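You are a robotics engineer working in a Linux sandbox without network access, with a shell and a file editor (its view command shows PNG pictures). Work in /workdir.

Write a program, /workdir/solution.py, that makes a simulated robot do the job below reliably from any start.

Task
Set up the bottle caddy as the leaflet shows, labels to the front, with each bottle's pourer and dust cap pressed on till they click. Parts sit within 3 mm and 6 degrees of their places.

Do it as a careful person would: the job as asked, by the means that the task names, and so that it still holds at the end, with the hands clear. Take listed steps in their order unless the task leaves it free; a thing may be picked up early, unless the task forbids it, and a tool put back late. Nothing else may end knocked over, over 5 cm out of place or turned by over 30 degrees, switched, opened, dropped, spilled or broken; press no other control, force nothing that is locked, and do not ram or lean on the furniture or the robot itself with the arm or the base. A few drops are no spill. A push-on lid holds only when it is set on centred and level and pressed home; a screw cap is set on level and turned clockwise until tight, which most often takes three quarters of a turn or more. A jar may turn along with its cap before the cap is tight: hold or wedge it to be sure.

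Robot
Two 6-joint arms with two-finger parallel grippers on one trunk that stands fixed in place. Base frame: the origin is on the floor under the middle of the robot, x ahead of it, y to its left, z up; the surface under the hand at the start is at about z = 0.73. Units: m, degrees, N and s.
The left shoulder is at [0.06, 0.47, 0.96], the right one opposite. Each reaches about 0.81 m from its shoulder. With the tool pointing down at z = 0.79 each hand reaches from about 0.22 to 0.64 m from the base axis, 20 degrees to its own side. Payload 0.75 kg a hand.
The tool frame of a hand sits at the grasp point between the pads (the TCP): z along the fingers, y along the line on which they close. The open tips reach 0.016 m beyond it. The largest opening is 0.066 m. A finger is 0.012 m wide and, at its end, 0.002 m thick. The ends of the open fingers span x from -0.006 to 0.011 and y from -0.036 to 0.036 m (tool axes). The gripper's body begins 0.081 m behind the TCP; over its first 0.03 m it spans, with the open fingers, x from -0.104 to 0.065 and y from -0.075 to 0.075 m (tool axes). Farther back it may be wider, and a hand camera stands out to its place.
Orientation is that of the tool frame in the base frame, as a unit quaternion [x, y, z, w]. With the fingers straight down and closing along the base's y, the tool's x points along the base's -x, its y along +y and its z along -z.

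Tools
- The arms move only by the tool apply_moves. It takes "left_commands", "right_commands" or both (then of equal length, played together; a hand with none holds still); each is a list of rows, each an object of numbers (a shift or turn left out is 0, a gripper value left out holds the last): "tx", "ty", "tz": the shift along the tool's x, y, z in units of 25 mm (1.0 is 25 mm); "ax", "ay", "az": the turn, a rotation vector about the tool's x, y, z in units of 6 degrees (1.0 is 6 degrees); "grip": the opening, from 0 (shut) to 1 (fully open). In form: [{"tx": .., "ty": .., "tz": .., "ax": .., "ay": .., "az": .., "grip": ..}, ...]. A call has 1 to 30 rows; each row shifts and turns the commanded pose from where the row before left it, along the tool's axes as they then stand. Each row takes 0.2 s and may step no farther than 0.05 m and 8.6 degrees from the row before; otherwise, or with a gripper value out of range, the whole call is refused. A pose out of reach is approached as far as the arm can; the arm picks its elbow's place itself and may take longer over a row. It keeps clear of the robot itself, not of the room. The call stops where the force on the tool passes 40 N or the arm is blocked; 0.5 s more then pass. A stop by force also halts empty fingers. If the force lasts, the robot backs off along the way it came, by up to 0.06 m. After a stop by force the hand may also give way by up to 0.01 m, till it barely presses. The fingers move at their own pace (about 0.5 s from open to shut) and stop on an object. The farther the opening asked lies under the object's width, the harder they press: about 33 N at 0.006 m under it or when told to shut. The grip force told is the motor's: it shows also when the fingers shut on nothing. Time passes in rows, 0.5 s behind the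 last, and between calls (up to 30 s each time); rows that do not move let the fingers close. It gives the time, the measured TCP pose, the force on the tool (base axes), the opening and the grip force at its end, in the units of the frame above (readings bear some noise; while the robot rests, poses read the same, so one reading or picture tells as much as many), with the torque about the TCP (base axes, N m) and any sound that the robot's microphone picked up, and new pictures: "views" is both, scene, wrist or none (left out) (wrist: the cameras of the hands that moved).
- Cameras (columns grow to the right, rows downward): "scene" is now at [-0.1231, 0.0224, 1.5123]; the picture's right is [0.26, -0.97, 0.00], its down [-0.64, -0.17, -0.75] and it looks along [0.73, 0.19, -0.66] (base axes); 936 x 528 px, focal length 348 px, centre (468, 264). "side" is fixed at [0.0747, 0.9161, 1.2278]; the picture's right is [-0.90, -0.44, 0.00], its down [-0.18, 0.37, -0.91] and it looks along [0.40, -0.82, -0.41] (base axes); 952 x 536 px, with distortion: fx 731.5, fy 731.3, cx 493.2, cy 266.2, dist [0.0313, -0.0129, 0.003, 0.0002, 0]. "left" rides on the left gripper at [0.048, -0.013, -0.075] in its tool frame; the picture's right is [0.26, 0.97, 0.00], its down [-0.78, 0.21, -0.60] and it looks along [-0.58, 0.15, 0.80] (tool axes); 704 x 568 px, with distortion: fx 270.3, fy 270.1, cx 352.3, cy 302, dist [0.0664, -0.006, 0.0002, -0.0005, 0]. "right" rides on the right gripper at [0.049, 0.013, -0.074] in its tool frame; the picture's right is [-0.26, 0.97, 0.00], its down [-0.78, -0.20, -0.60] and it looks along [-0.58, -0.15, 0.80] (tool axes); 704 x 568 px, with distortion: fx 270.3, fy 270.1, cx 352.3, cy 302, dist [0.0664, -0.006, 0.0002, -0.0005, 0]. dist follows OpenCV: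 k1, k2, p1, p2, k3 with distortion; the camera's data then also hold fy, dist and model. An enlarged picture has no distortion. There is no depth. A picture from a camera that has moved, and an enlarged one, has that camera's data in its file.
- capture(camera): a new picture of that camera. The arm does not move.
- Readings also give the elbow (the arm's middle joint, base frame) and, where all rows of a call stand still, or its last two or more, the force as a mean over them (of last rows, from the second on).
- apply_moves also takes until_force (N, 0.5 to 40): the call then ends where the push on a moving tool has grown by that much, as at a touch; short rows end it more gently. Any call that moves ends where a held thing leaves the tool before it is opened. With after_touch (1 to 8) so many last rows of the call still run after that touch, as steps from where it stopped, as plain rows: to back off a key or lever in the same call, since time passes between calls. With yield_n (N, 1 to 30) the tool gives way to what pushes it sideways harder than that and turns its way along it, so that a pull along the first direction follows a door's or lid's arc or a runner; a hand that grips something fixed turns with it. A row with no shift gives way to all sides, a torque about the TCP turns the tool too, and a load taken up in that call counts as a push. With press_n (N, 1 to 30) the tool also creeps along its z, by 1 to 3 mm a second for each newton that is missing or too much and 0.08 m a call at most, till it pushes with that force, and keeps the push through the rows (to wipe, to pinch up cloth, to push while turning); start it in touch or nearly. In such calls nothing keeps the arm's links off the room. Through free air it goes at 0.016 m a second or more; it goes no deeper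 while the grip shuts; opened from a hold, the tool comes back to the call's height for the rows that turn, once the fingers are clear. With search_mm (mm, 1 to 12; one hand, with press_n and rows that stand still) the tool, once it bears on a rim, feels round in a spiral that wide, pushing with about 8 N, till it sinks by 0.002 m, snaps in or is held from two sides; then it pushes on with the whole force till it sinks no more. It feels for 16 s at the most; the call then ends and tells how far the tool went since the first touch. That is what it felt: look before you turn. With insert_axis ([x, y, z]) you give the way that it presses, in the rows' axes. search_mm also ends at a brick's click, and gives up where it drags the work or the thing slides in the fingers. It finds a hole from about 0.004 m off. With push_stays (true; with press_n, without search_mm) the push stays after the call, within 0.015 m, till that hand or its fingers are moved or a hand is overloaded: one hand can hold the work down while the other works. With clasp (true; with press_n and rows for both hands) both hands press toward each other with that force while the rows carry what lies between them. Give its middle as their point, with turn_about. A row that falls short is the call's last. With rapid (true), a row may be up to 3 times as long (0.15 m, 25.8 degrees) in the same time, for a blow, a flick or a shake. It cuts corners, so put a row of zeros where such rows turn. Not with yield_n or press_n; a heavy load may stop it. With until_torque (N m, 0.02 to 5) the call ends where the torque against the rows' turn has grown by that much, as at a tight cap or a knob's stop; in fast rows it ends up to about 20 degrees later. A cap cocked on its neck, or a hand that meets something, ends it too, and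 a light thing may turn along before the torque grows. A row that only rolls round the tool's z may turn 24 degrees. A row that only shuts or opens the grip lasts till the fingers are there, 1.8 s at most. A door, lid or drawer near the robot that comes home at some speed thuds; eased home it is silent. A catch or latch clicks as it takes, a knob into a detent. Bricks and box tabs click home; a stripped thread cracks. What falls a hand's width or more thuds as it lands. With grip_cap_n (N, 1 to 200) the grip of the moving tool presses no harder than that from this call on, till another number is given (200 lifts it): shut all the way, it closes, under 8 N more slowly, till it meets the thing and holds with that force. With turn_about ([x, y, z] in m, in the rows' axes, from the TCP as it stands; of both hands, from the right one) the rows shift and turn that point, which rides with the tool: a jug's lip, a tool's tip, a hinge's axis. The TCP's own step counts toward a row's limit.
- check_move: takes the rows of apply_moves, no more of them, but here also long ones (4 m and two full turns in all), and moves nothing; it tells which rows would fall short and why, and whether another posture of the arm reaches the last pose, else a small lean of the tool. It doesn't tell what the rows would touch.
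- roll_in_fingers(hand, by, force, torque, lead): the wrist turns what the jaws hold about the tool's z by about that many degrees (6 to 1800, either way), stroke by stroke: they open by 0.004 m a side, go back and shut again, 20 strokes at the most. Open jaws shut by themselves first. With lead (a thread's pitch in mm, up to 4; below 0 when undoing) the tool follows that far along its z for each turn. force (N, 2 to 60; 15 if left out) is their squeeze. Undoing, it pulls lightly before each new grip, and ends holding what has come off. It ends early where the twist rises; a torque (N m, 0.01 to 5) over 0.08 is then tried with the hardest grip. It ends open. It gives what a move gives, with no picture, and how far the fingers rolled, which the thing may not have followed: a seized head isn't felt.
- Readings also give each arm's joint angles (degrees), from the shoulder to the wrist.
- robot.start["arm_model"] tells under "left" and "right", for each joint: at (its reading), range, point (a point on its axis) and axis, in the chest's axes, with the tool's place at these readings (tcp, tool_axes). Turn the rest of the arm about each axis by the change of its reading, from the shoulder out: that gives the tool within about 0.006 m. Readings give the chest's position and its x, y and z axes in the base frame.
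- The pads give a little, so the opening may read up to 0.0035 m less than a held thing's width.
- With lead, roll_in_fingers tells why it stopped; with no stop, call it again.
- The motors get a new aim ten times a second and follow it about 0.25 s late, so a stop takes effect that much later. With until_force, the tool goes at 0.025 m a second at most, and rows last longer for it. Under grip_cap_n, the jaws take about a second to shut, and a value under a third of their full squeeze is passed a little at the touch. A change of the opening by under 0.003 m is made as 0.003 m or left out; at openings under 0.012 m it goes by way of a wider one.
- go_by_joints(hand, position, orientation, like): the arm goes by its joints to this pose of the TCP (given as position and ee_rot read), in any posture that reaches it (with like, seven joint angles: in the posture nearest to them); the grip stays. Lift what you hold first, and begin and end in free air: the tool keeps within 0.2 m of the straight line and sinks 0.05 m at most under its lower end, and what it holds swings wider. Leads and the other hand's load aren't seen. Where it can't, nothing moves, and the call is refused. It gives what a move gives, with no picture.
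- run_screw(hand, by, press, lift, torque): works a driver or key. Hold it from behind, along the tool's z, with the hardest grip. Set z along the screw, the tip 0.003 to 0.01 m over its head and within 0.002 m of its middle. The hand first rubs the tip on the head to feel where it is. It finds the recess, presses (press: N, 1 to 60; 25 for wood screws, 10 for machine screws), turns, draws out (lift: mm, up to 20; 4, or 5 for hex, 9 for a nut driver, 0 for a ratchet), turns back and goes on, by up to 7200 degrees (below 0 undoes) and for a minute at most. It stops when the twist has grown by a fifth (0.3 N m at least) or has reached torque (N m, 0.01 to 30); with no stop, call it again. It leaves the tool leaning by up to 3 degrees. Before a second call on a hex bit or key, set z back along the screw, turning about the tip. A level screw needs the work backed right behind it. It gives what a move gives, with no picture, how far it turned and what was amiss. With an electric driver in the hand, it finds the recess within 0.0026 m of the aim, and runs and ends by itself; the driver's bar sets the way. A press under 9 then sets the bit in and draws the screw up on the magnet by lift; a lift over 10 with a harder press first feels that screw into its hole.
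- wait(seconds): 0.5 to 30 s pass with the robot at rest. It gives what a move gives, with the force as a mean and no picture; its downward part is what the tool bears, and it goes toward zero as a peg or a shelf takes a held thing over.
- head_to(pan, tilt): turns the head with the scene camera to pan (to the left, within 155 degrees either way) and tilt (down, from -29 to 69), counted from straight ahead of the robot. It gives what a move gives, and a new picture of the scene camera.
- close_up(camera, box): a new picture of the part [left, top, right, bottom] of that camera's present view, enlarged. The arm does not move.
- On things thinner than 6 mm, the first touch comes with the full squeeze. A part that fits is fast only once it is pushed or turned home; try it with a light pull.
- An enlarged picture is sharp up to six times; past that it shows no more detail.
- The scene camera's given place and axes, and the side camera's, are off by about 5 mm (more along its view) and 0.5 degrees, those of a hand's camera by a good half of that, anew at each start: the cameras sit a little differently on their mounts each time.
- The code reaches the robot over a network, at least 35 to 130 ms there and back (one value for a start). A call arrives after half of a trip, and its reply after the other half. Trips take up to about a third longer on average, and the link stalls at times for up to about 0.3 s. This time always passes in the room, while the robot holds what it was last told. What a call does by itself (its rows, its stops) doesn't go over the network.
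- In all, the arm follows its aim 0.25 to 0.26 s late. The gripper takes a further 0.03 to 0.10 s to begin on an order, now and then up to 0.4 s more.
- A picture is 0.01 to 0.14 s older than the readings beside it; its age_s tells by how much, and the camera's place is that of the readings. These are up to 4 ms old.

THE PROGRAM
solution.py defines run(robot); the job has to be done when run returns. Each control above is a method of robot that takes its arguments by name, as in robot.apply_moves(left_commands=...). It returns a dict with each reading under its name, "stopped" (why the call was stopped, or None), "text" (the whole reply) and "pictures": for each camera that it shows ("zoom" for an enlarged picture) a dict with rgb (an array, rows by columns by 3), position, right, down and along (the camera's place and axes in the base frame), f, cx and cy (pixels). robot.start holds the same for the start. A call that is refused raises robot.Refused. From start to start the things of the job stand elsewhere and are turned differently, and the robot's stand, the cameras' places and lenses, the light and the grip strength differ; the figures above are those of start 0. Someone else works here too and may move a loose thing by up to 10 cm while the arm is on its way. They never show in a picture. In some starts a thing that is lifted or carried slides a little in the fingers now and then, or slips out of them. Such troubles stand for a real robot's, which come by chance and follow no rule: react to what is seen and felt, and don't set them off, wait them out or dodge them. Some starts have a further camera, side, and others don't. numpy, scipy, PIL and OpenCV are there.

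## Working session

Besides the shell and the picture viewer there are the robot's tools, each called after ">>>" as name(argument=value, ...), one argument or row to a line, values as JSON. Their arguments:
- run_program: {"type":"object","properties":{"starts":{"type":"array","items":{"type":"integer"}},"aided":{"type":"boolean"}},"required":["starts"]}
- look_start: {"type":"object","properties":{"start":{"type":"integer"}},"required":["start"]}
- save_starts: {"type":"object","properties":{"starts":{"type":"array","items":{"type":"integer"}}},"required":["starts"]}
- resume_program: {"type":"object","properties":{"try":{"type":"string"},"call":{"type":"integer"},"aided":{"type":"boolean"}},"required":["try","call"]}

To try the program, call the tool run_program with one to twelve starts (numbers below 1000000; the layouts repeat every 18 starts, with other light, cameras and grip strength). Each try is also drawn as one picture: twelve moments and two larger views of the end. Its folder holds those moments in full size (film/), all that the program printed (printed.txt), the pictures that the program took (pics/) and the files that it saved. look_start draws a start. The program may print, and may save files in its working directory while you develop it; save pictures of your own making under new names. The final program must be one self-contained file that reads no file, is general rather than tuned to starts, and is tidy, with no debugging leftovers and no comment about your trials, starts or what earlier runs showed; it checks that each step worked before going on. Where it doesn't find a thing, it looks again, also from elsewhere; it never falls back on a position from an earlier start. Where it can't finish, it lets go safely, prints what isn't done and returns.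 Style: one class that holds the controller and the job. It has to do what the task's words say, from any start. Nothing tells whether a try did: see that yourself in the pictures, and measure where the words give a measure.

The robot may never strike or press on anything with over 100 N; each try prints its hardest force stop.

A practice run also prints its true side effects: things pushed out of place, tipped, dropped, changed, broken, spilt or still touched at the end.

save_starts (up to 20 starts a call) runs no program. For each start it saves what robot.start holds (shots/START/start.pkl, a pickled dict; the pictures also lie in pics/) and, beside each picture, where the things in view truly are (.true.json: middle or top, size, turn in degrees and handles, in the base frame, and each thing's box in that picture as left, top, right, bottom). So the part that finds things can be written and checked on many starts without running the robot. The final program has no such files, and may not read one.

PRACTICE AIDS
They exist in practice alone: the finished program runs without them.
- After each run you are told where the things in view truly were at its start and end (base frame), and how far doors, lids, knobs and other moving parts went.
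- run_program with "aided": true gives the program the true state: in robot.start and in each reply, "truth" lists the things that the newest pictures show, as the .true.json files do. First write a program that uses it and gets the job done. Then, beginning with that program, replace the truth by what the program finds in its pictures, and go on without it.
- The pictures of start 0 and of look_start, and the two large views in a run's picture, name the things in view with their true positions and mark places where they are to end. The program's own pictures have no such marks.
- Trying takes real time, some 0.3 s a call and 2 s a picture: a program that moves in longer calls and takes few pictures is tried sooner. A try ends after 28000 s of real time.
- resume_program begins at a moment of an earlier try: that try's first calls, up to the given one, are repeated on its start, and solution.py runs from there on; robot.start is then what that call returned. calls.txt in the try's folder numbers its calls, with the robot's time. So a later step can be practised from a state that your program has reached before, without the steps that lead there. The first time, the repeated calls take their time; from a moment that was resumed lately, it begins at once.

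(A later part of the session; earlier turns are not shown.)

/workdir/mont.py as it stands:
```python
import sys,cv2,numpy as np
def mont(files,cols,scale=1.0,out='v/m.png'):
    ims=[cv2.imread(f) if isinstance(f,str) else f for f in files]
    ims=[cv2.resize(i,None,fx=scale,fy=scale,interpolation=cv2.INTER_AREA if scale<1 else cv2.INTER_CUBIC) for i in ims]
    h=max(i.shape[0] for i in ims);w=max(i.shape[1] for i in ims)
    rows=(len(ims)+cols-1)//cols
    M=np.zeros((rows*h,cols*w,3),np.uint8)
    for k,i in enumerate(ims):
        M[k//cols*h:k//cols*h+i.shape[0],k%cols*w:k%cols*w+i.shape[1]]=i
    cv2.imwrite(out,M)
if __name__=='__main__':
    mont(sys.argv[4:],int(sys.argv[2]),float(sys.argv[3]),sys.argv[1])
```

View /workdir/v/a.png

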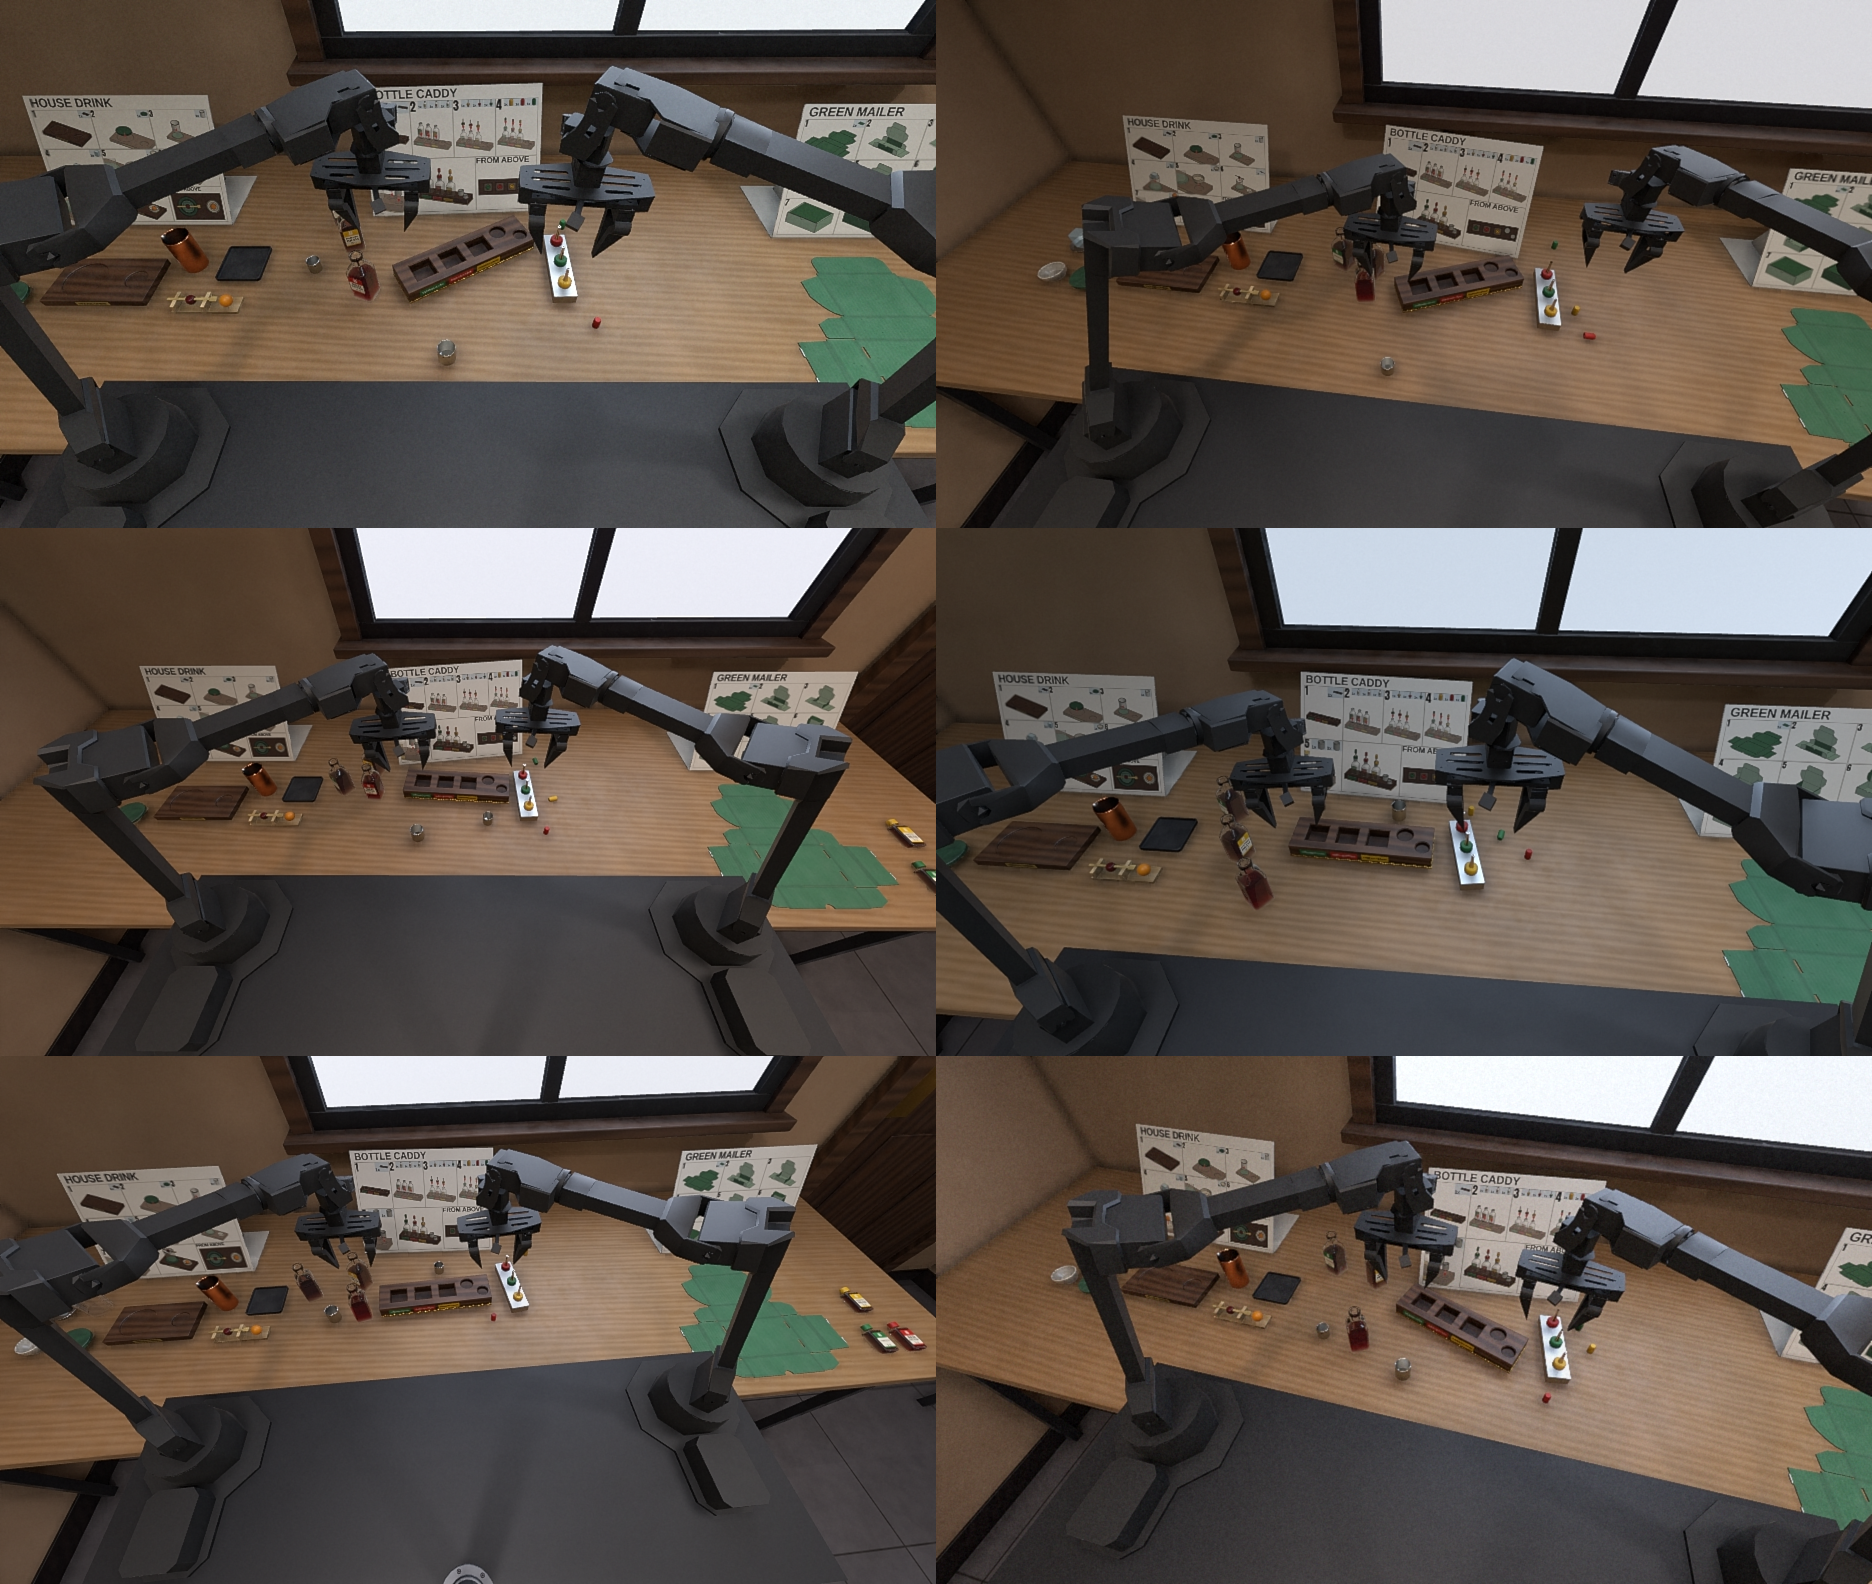

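View /workdir/v/b.png

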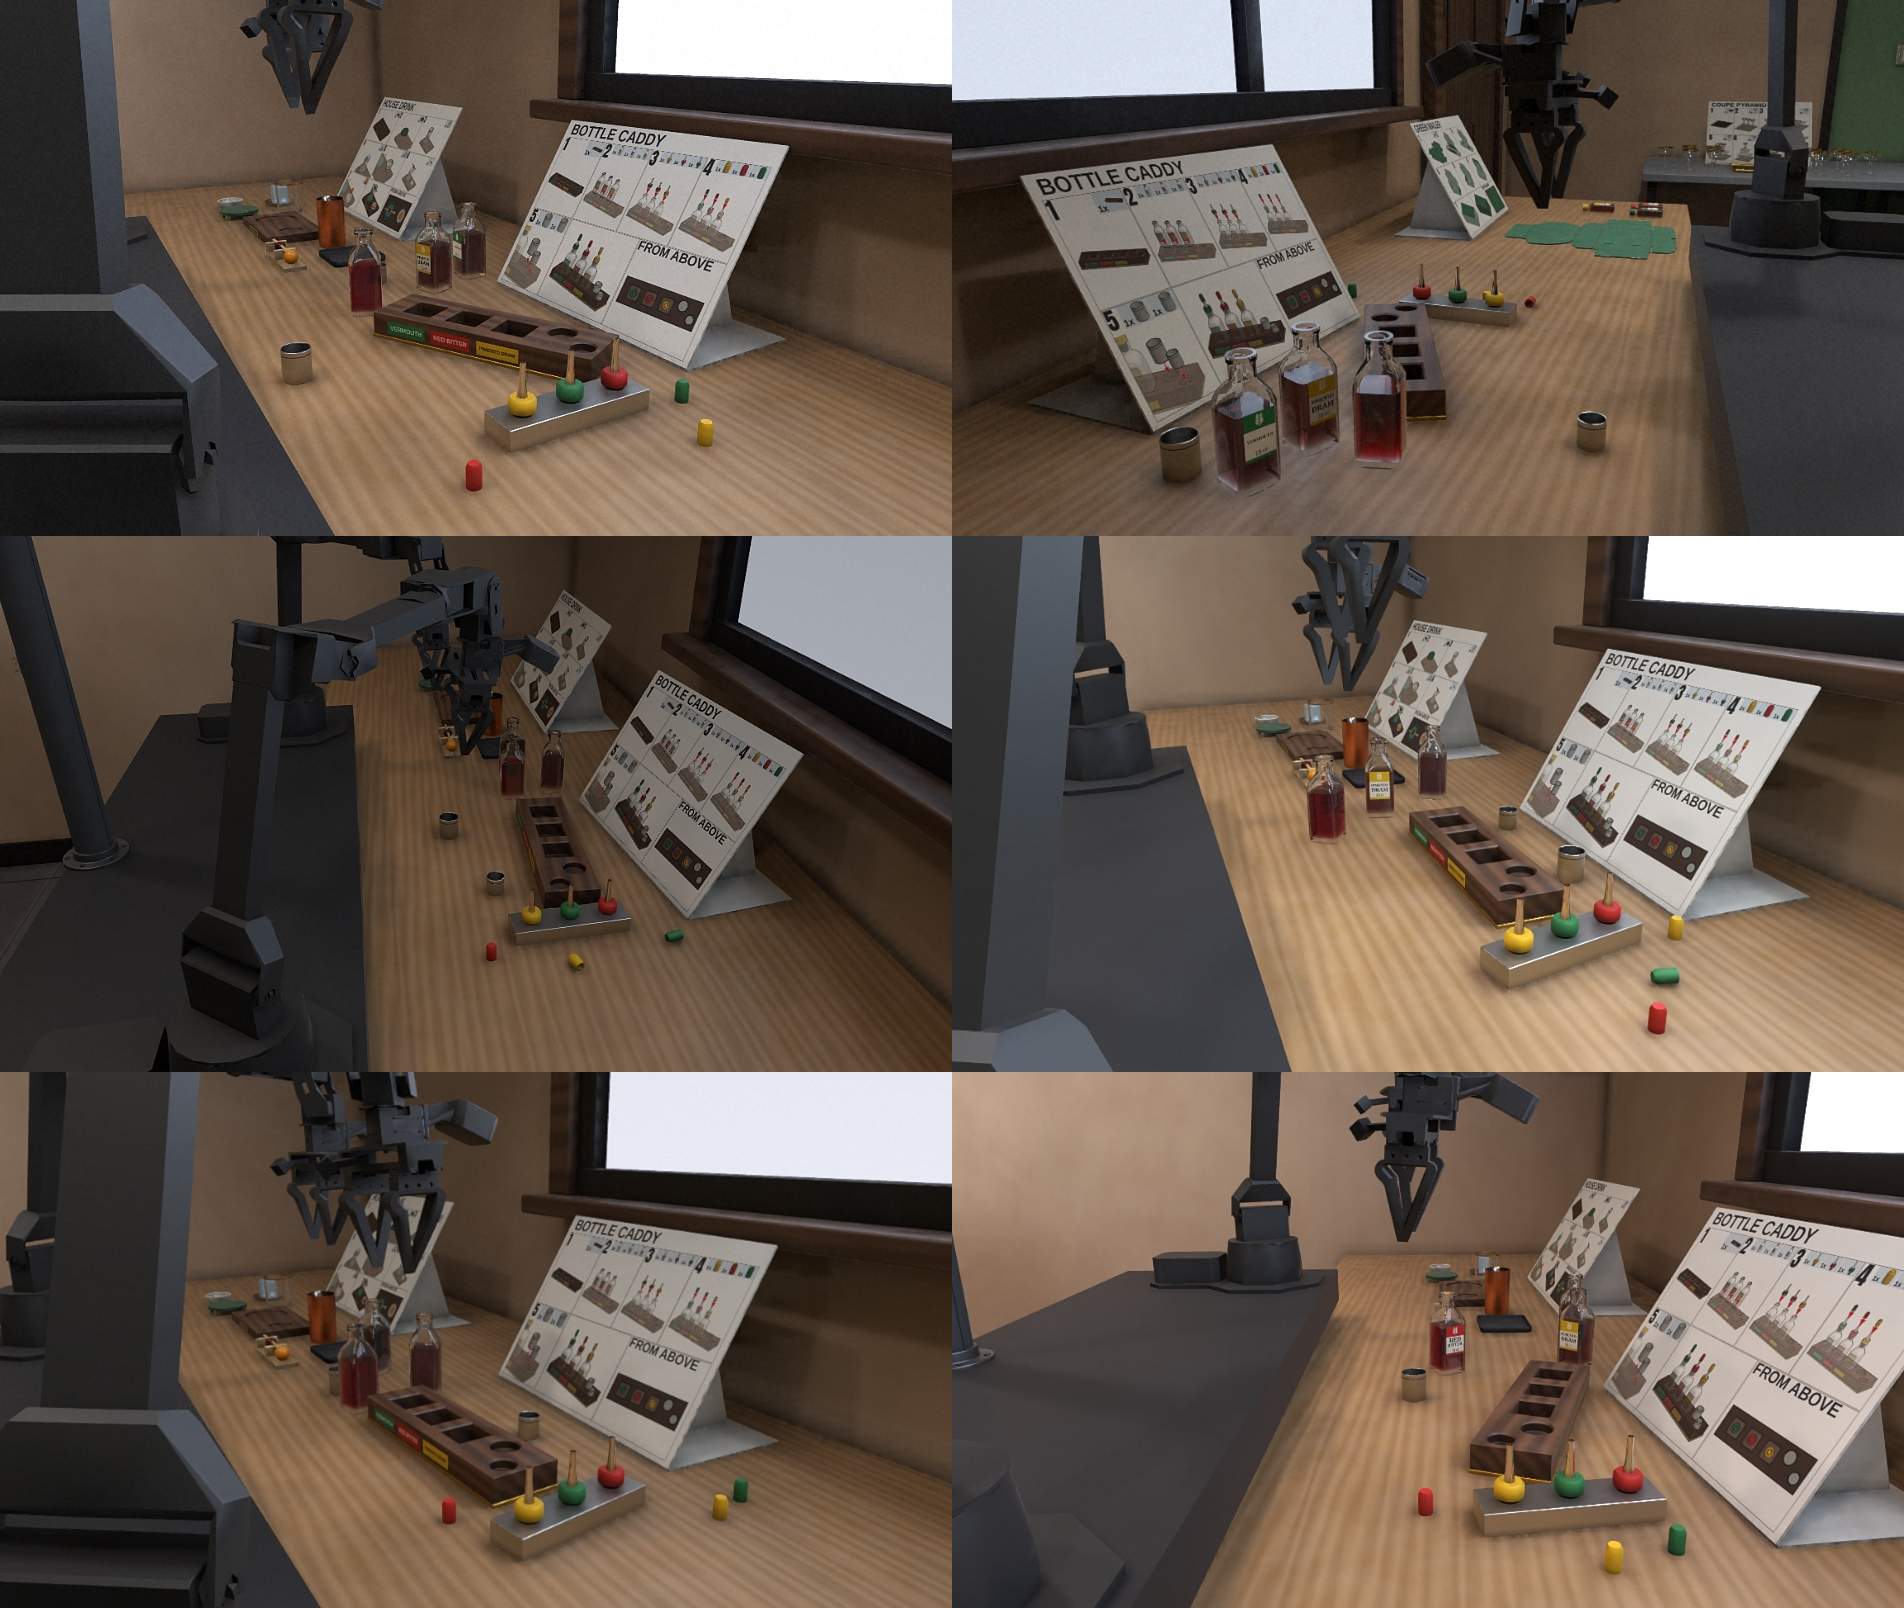

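```bash
cd /workdir; cat > solution.py <<'E'
import numpy as np, pickle
from scipy.spatial.transform import Rotation as Rot
def run(robot):
    s=robot.start
    print(dir(robot))
    def rows(r,h,p,n=20):
        R=Rot.from_quat(r[h+'_ee_rot']); d=R.inv().apply(np.array(p)-r[h+'_position'])/0.025/n
        return [dict(tx=d[0],ty=d[1],tz=d[2])]*n
    r=robot.apply_moves(left_commands=rows(s,'left',[0.3,0.5,1.05]),right_commands=rows(s,'right',[0.3,-0.5,1.05]),views='both')
    print(r['text']); print({k:v for k,v in r.items() if k not in('pictures','text')})
    for i in range(3):
        r=robot.apply_moves(left_commands=[{}]*3,right_commands=[{}]*3)
        print(r['time_s'],r['left_position'],r['right_position'],r['left_force'],r['right_force'])
    z=robot.close_up(camera='scene',box=[350,70,560,220]); print(z['text'],{k:(v if k!='rgb' else v.shape) for k,v in z['pictures']['zoom'].items()})
    print(z.get('truth'))
    robot.close_up(camera='scene',box=[360,75,460,160])
    robot.close_up(camera='scene',box=[450,75,550,160])
    robot.close_up(camera='scene',box=[360,140,460,225])
    robot.close_up(camera='scene',box=[450,140,550,225])
    robot.close_up(camera='scene',box=[380,210,550,310])
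    robot.close_up(camera='scene',box=[280,180,420,310])
    robot.close_up(camera='scene',box=[520,200,680,340])
    robot.close_up(camera='side',box=[470,320,730,460])
    robot.close_up(camera='side',box=[330,190,500,320])
    robot.close_up(camera='side',box=[490,110,800,370])
E
```

```text
(no output)
```

>>> run_program(
  starts=[1],
  aided=true,
)

```text
start 1: the program ran to its end; ended at 9 s after 15 calls; force stops 0; side effects: none; picture: runs/002_start1/film.png
truly, at the start (base frame, m): bottle caddy middle [0.521, 0.017, 0.748], turned -60.0 degrees; square vermouth bottle middle [0.65, 0.317, 0.794], turned -90.0 degrees; square red bitter bottle middle [0.429, 0.23, 0.794], turned -112.0 degrees; square pimento dram bottle middle [0.564, 0.28, 0.794], turned -71.0 degrees; large thimble measure middle [0.274, 0.051, 0.75], turned 93.0 degrees; small thimble measure middle [0.497, 0.359, 0.745], turned -121.0 degrees; green pourer middle [0.494, -0.194, 0.774], turned -89.0 degrees; green dust cap middle [0.63, -0.22, 0.742], turned -113.0 degrees; red pourer middle [0.554, -0.193, 0.774], turned -89.0 degrees; red dust cap middle [0.348, -0.252, 0.742], turned -117.0 degrees; yellow pourer middle [0.434, -0.195, 0.774], turned -89.0 degrees; yellow dust cap middle [0.584, -0.3, 0.742], turned -117.0 degrees; pourer holder middle [0.494, -0.194, 0.742], turned -89.0 degrees
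truly, at the end (base frame, m): bottle caddy middle [0.521, 0.017, 0.748], turned -60.0 degrees; square vermouth bottle middle [0.65, 0.317, 0.794], turned -90.0 degrees; square red bitter bottle middle [0.429, 0.23, 0.794], turned -112.0 degrees; square pimento dram bottle middle [0.564, 0.28, 0.794], turned -71.0 degrees; large thimble measure middle [0.274, 0.051, 0.75], turned 93.0 degrees; small thimble measure middle [0.497, 0.359, 0.745], turned -121.0 degrees; green pourer middle [0.494, -0.194, 0.774], turned -89.0 degrees; green dust cap middle [0.63, -0.22, 0.742], turned -113.0 degrees; red pourer middle [0.554, -0.193, 0.774], turned -89.0 degrees; red dust cap middle [0.348, -0.252, 0.742], turned -117.0 degrees; yellow pourer middle [0.434, -0.195, 0.774], turned -89.0 degrees; yellow dust cap middle [0.584, -0.3, 0.742], turned -117.0 degrees; kumquat middle [0.395, 0.52, 0.751], turned -90.0 degrees; cherry pick middle [0.395, 0.589, 0.753], turned -90.0 degrees; garnish rest middle [0.395, 0.565, 0.743], turned -90.0 degrees; green mailer left inner wall middle [0.255, -0.673, 0.731], turned to 0.0 degrees (shut 90.0, open 0.0)
truly, parts that move: green mailer left inner wall turns from 90 (shut) to 0 (open) degrees: 0 at the start, 0 to 0 on the way, 0 at the end
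 'cx': 513.8, 'cy': 682.9, 'age_s': 0.053, 'rgb': (528, 936, 3)}
[{'name': 'bottle caddy', 'centre': [0.521, 0.017, 0.748], 'size': [0.32, 0.09, 0.036], 'yaw': -60.0, 'tilt': 0, 'foot_top_z': [0.73, 0.766]}, {'name': 'square vermouth bottle', 'centre': [0.65, 0.317, 0.794], 'size': [0.046, 0.046, 0.128], 'yaw': -90.0, 'tilt': 0, 'foot_top_z': [0.73, 0.858]}, {'name': 'square red bitter bottle', 'centre': [0.429, 0.23, 0.794], 'size': [0.046, 0.046, 0.128], 'yaw': -112.0, 'tilt': 0, 'foot_top_z': [0.73, 0.858]}, {'name': 'square pimento dram bottle', 'centre': [0.564, 0.28, 0.794], 'size': [0.046, 0.046, 0.128], 'yaw': -71.0, 'tilt': 0, 'foot_top_z': [0.73, 0.858]}, {'name': 'large thimble measure', 'centre': [0.274, 0.051, 0.75], 'size': [0.035, 0.035, 0.04], 'yaw': 93.0, 'tilt': 0, 'foot_top_z': [0.73, 0.77]}, {'name': 'small thimble measure', 'centre': [0.497, 0.359, 0.745], 'size': [0.029, 0.029, 0.031], 'yaw': -121.0, 'tilt': 0, 'foot_top_z': [0.73, 0.761]}, {'name': 'green pourer', 'centre': [0.494, -0.194, 0.774], 'size': [0.029, 0.029, 0.072], 'yaw': -89.0, 'tilt': 0, 'foot_top_z': [0.738, 0.81]}, {'name': 'green dust cap', 'centre': [0.63, -0.22, 0.742], 'size': [0.015, 0.015, 0.024], 'yaw': -113.0, 'tilt': 0, 'foot_top_z': [0.73, 0.754]}, {'name': 'red pourer', 'centre': [0.554, -0.193, 0.774], 'size': [0.029, 0.029, 0.072], 'yaw': -89.0, 'tilt': 0, 'foot_top_z': [0.738, 0.81]}, {'name': 'red dust cap', 'centre': [0.348, -0.252, 0.742], 'size': [0.015, 0.015, 0.024], 'yaw': -117.0, 'tilt': 0, 'foot_top_z': [0.73, 0.754]}, {'name': 'yellow pourer', 'centre': [0.434, -0.195, 0.774], 'size': [0.029, 0.029, 0.072], 'yaw': -89.0, 'tilt': 0, 'foot_top_z': [0.738, 0.81]}, {'name': 'yellow dust cap', 'centre': [0.584, -0.3, 0.742], 'size': [0.015, 0.015, 0.024], 'yaw':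 -117.0, 'tilt': 0, 'foot_top_z': [0.73, 0.754]}, {'name': 'kumquat', 'centre': [0.395, 0.52, 0.751], 'size': [0.026, 0.025, 0.026], 'yaw': -90.0, 'tilt': 0, 'foot_top_z': [0.738, 0.764]}, {'name': 'cherry pick', 'centre': [0.395, 0.589, 0.753], 'size': [0.104, 0.021, 0.019], 'yaw': -90.0, 'tilt': 0, 'foot_top_z': [0.743, 0.762]}, {'name': 'garnish rest', 'centre': [0.395, 0.565, 0.743], 'size': [0.14, 0.04, 0.026], 'yaw': -90.0, 'tilt': 0, 'foot_top_z': [0.73, 0.756]}, {'name': 'green mailer left inner wall', 'centre': [0.255, -0.673, 0.731], 'handles': [[0.255, -0.654, 0.731]], 'moves': 'turns', 'axis': [1.0, 0.0, 0.0], 'pivot': [0.255, -0.7, 0.731], 'now': 0.0, 'shut_open': [90.0, 0.0]}]
```

```bash
cd /workdir; ls -R runs/002_start1; cut -c1-1500 runs/002_start1/printed.txt | head -60; cat runs/002_start1/calls.txt | cut -c1-200
```

```text
runs/002_start1:
calls.txt
film
film.png
pics
printed.txt
solution.py

runs/002_start1/film:
00_0s.png
01_0s.png
02_0s.png
03_5s.png
04_5s.png
05_5s.png
06_5s.png
07_5s.png
08_5s.png
09_9s.png
10_9s.png
11_9s.png

runs/002_start1/pics:
000_left.json
000_left.png
000_right.json
000_right.png
000_scene.json
000_scene.png
000_side.json
000_side.png
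001_left.json
001_left.png
001_right.json
001_right.png
001_scene.json
001_scene.png
005_zoom.json
005_zoom.png
006_zoom.json
006_zoom.png
007_zoom.json
007_zoom.png
008_zoom.json
008_zoom.png
009_zoom.json
009_zoom.png
010_zoom.json
010_zoom.png
011_zoom.json
011_zoom.png
012_zoom.json
012_zoom.png
013_zoom.json
013_zoom.png
014_zoom.json
014_zoom.png
015_zoom.json
015_zoom.png
['Refused', '__class__', '__copy__', '__deepcopy__', '__delattr__', '__dict__', '__dir__', '__doc__', '__eq__', '__firstlineno__', '__format__', '__ge__', '__getattr__', '__getattribute__', '__getstate__', '__gt__', '__hash__', '__init__', '__init_subclass__', '__le__', '__lt__', '__module__', '__ne__', '__new__', '__reduce__', '__reduce_ex__', '__repr__', '__setattr__', '__sizeof__', '__static_attributes__', '__str__', '__subclasshook__', '__weakref__', '_answer', '_n', 'start']
time_s: 4.6
left_position: [0.3012, 0.4961, 1.0474]
left_ee_rot: [0.0, 1.0, -0.004, -0.006]
left_force: [12.1, 0.0, 4.0]
left_moment: [0.04, -0.06, 0.04]
left_finger_gap: 0.066
left_grasp_force: 0.0
left_joint angles: [-6.5, -21.5, 0.0, 114.1, 0.4, 88.1, -6.6]
left_elbow: [0.006, 0.464, 1.2611]
right_position: [0.2993, -0.4995, 1.05]
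right_ee_rot: [-0.001, 1.0, 0.002, -0.005]
right_force: [1.2, 0.1, 2.7]
right_moment: [-0.04, 0.32, -0.04]
right_finger_gap: 0.066
right_grasp_force: 0.0
right_joint angles: [-7.1, -21.8, 0.0, 113.9, 0.1, 88.6, -7.3]
right_elbow: [0.0041, -0.463, 1.2608]
left joints allow a turn about the tool's z of: [160.0, -180.0]
right joints allow a turn about the tool's z of: [180.0, -160.0]
chest position: [-0.0001, 0.0, 0.96]
chest axes: [[1.0, 0.0, 0.0], [0.0, 1.0, 0.0], [0.0, 0.0, 1.0]]
head pan, tilt: [0.2, 49.9]
{'stopped': None, 'time_s': 4.6, 'left_position': [0.3012, 0.4961, 1.0474], 'left_ee_rot': [0.0, 1.0, -0.004, -0.006], 'left_force': [12.1, 0.0, 4.0], 'left_moment': [0.04, -0.06, 0.04], 'left_finger_gap': 0.066, 'left_grasp_force': 0.0, 'left_joint angles': [-6.5, -21.5, 0.0, 114.1, 0.4, 88.1, -6.6], 'left_elbow': [0.006, 0.464, 1.2611], 'right_position': [0.2993, -0.4995, 1.05], 'right_ee_rot': [-0.001, 1.0, 0.002, -0.005], 'right_force': [1.2, 0.1, 2.7], 'right_moment': [-0.04, 0.32, -0.04], 'right_finger_gap': 0.066, 'right_grasp_force': 0.0, 'right_joint angles': [-7.1, -21.8, 0.0, 113.9, 0.1, 88.6, -7.3], 'right_elbow': [0.0041, -0.463, 1.2608], "left joints allow a turn about the tool's z of": [160.0, -180.0], "right joints allow a turn about the tool's z of": [180.0, -160.0], 'chest position': [-0.0001, 0.0, 0.96], 'chest axes': [[1.0, 0.0, 0.0], [0.0, 1.0, 0.0], [0.0, 0.0, 1.0]], 'head pan, tilt': [0.2, 49.9], 'truth': [{'name': 'bottle caddy', 'centre': [0.521, 0.017, 0.748], 'size': [0.32, 0.09, 0.036], 'yaw': -60.0, 'tilt': 0, 'foot_top_z': [0.73, 0.766]}, {'name': 'square vermouth bottle', 'centre': [0.65, 0.317, 0.794], 'size': [0.046, 0.046, 0.128], 'yaw': -90.0, 'tilt': 0, 'foot_top_z': [0.73, 0.858]}, {'name': 'square red bitter bottle', 'centre': [0.429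, 0.23, 0.794], 'size': [0.046, 0.046, 0.128], 'yaw': -112.0, 'tilt': 0, 'foot_top_z': [0.73, 0.858]}, {'name': 'square pimento dram bottle', 'centre': [0.564, 0.28, 0.794], 'size': [0.046, 0.046, 0.128], 'yaw
5.8 [0.301, 0.4975, 1.0473] [0.2993, -0.5003, 1.0501] [11.4, 0.4, 4.6] [1.7, 0.6, 3.2]
6.9 [0.301, 0.4975, 1.0473] [0.2993, -0.5003, 1.0501] [10.8, -0.3, 4.4] [0.5, 1.9, 3.7]
8.1 [0.301, 0.4975, 1.0473] [0.2993, -0.5003, 1.0501] [11.5, 0.1, 4.2] [1.1, 0.7, 3.1]
3.52 times; it has an f, cx and cy of its own {'position': array([-1.2760e-01,  3.0000e-04,  1.4996e+00]), 'right': array([ 0.0039, -1.    ,  0.    ]), 'down': array([-0.7647, -0.003 , -0.6444]), 'along': array([ 0.6444,  0.0025, -0.7647]), 'f': 1520.5, 'cx': 513.8, 'cy': 682.9, 'age_s': 0.053, 'rgb': (528, 936, 3)}
[{'name': 'bottle caddy', 'centre': [0.521, 0.017, 0.748], 'size': [0.32, 0.09, 0.036], 'yaw': -60.0, 'tilt': 0, 'foot_top_z': [0.73, 0.766]}, {'name': 'square vermouth bottle', 'centre': [0.65, 0.317, 0.794], 'size': [0.046, 0.046, 0.128], 'yaw': -90.0, 'tilt': 0, 'foot_top_z': [0.73, 0.858]}, {'name': 'square red bitter bottle', 'centre': [0.429, 0.23, 0.794], 'size': [0.046, 0.046, 0.128], 'yaw': -112.0, 'tilt': 0, 'foot_top_z': [0.73, 0.858]}, {'name': 'square pimento dram bottle', 'centre': [0.564, 0.28, 0.794], 'size': [0.046, 0.046, 0.128], 'yaw': -71.0, 'tilt': 0, 'foot_top_z': [0.73, 0.858]}, {'name': 'large thimble measure', 'centre': [0.274, 0.051, 0.75], 'size': [0.035, 0.035, 0.04], 'yaw': 93.0, 'tilt': 0, 'foot_top_z': [0.73, 0.77]}, {'name': 'small thimble measure', 'centre': [0.497, 0.359, 0.745], 'size': [0.029, 0.029, 0.031], 'yaw': -121.0, 'tilt': 0, 'foot_top_z': [0.73, 0.761]}, {'name': 'green pourer', 'centre': [0.494, -0.194, 0.774], 'size': [0.029, 0.029, 0.072], 'yaw': -89.0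, 'tilt': 0, 'foot_top_z': [0.738, 0.81]}, {'name': 'green dust cap', 'centre': [0.63, -0.22, 0.742], 'size': [0.015, 0.015, 0.024], 'yaw': -113.0, 'tilt': 0, 'foot_top_z': [0.73, 0.754]}, {'name': 'red pourer', 'centre': [0.554, -0.193, 0.774], 'size': [0.029, 0.029, 0.072], 'yaw': -89.0, 'tilt': 0, 'foot_top_z': [0.738, 0.81]}, {'name': 'red dust cap', 'centre': [0.348, -0.252, 0.742], 'size': [0.015, 0.015, 0.024], 'yaw': -117.0, 'tilt': 0, 'foot_top_z': [0.73, 0.754]}, {'name':
1 4.6 s apply_moves
2 5.8 s apply_moves
3 6.9 s apply_moves
4 8.1 s apply_moves
5 8.1 s close_up
6 8.2 s close_up
7 8.3 s close_up
8 8.3 s close_up
9 8.6 s close_up
10 8.7 s close_up
11 8.7 s close_up
12 8.8 s close_up
13 8.8 s close_up
14 8.9 s close_up
15 9.0 s close_up
```

```bash
cd /workdir; P=runs/002_start1/pics; python3 mont.py v/a.png 2 1 $P/00{6,7,8,9}_zoom.png;  python3 mont.py v/b.png 2 1 $P/01{0,1,2,3,4}_zoom.png $P/001_scene.png
```

```text
(no output)
```

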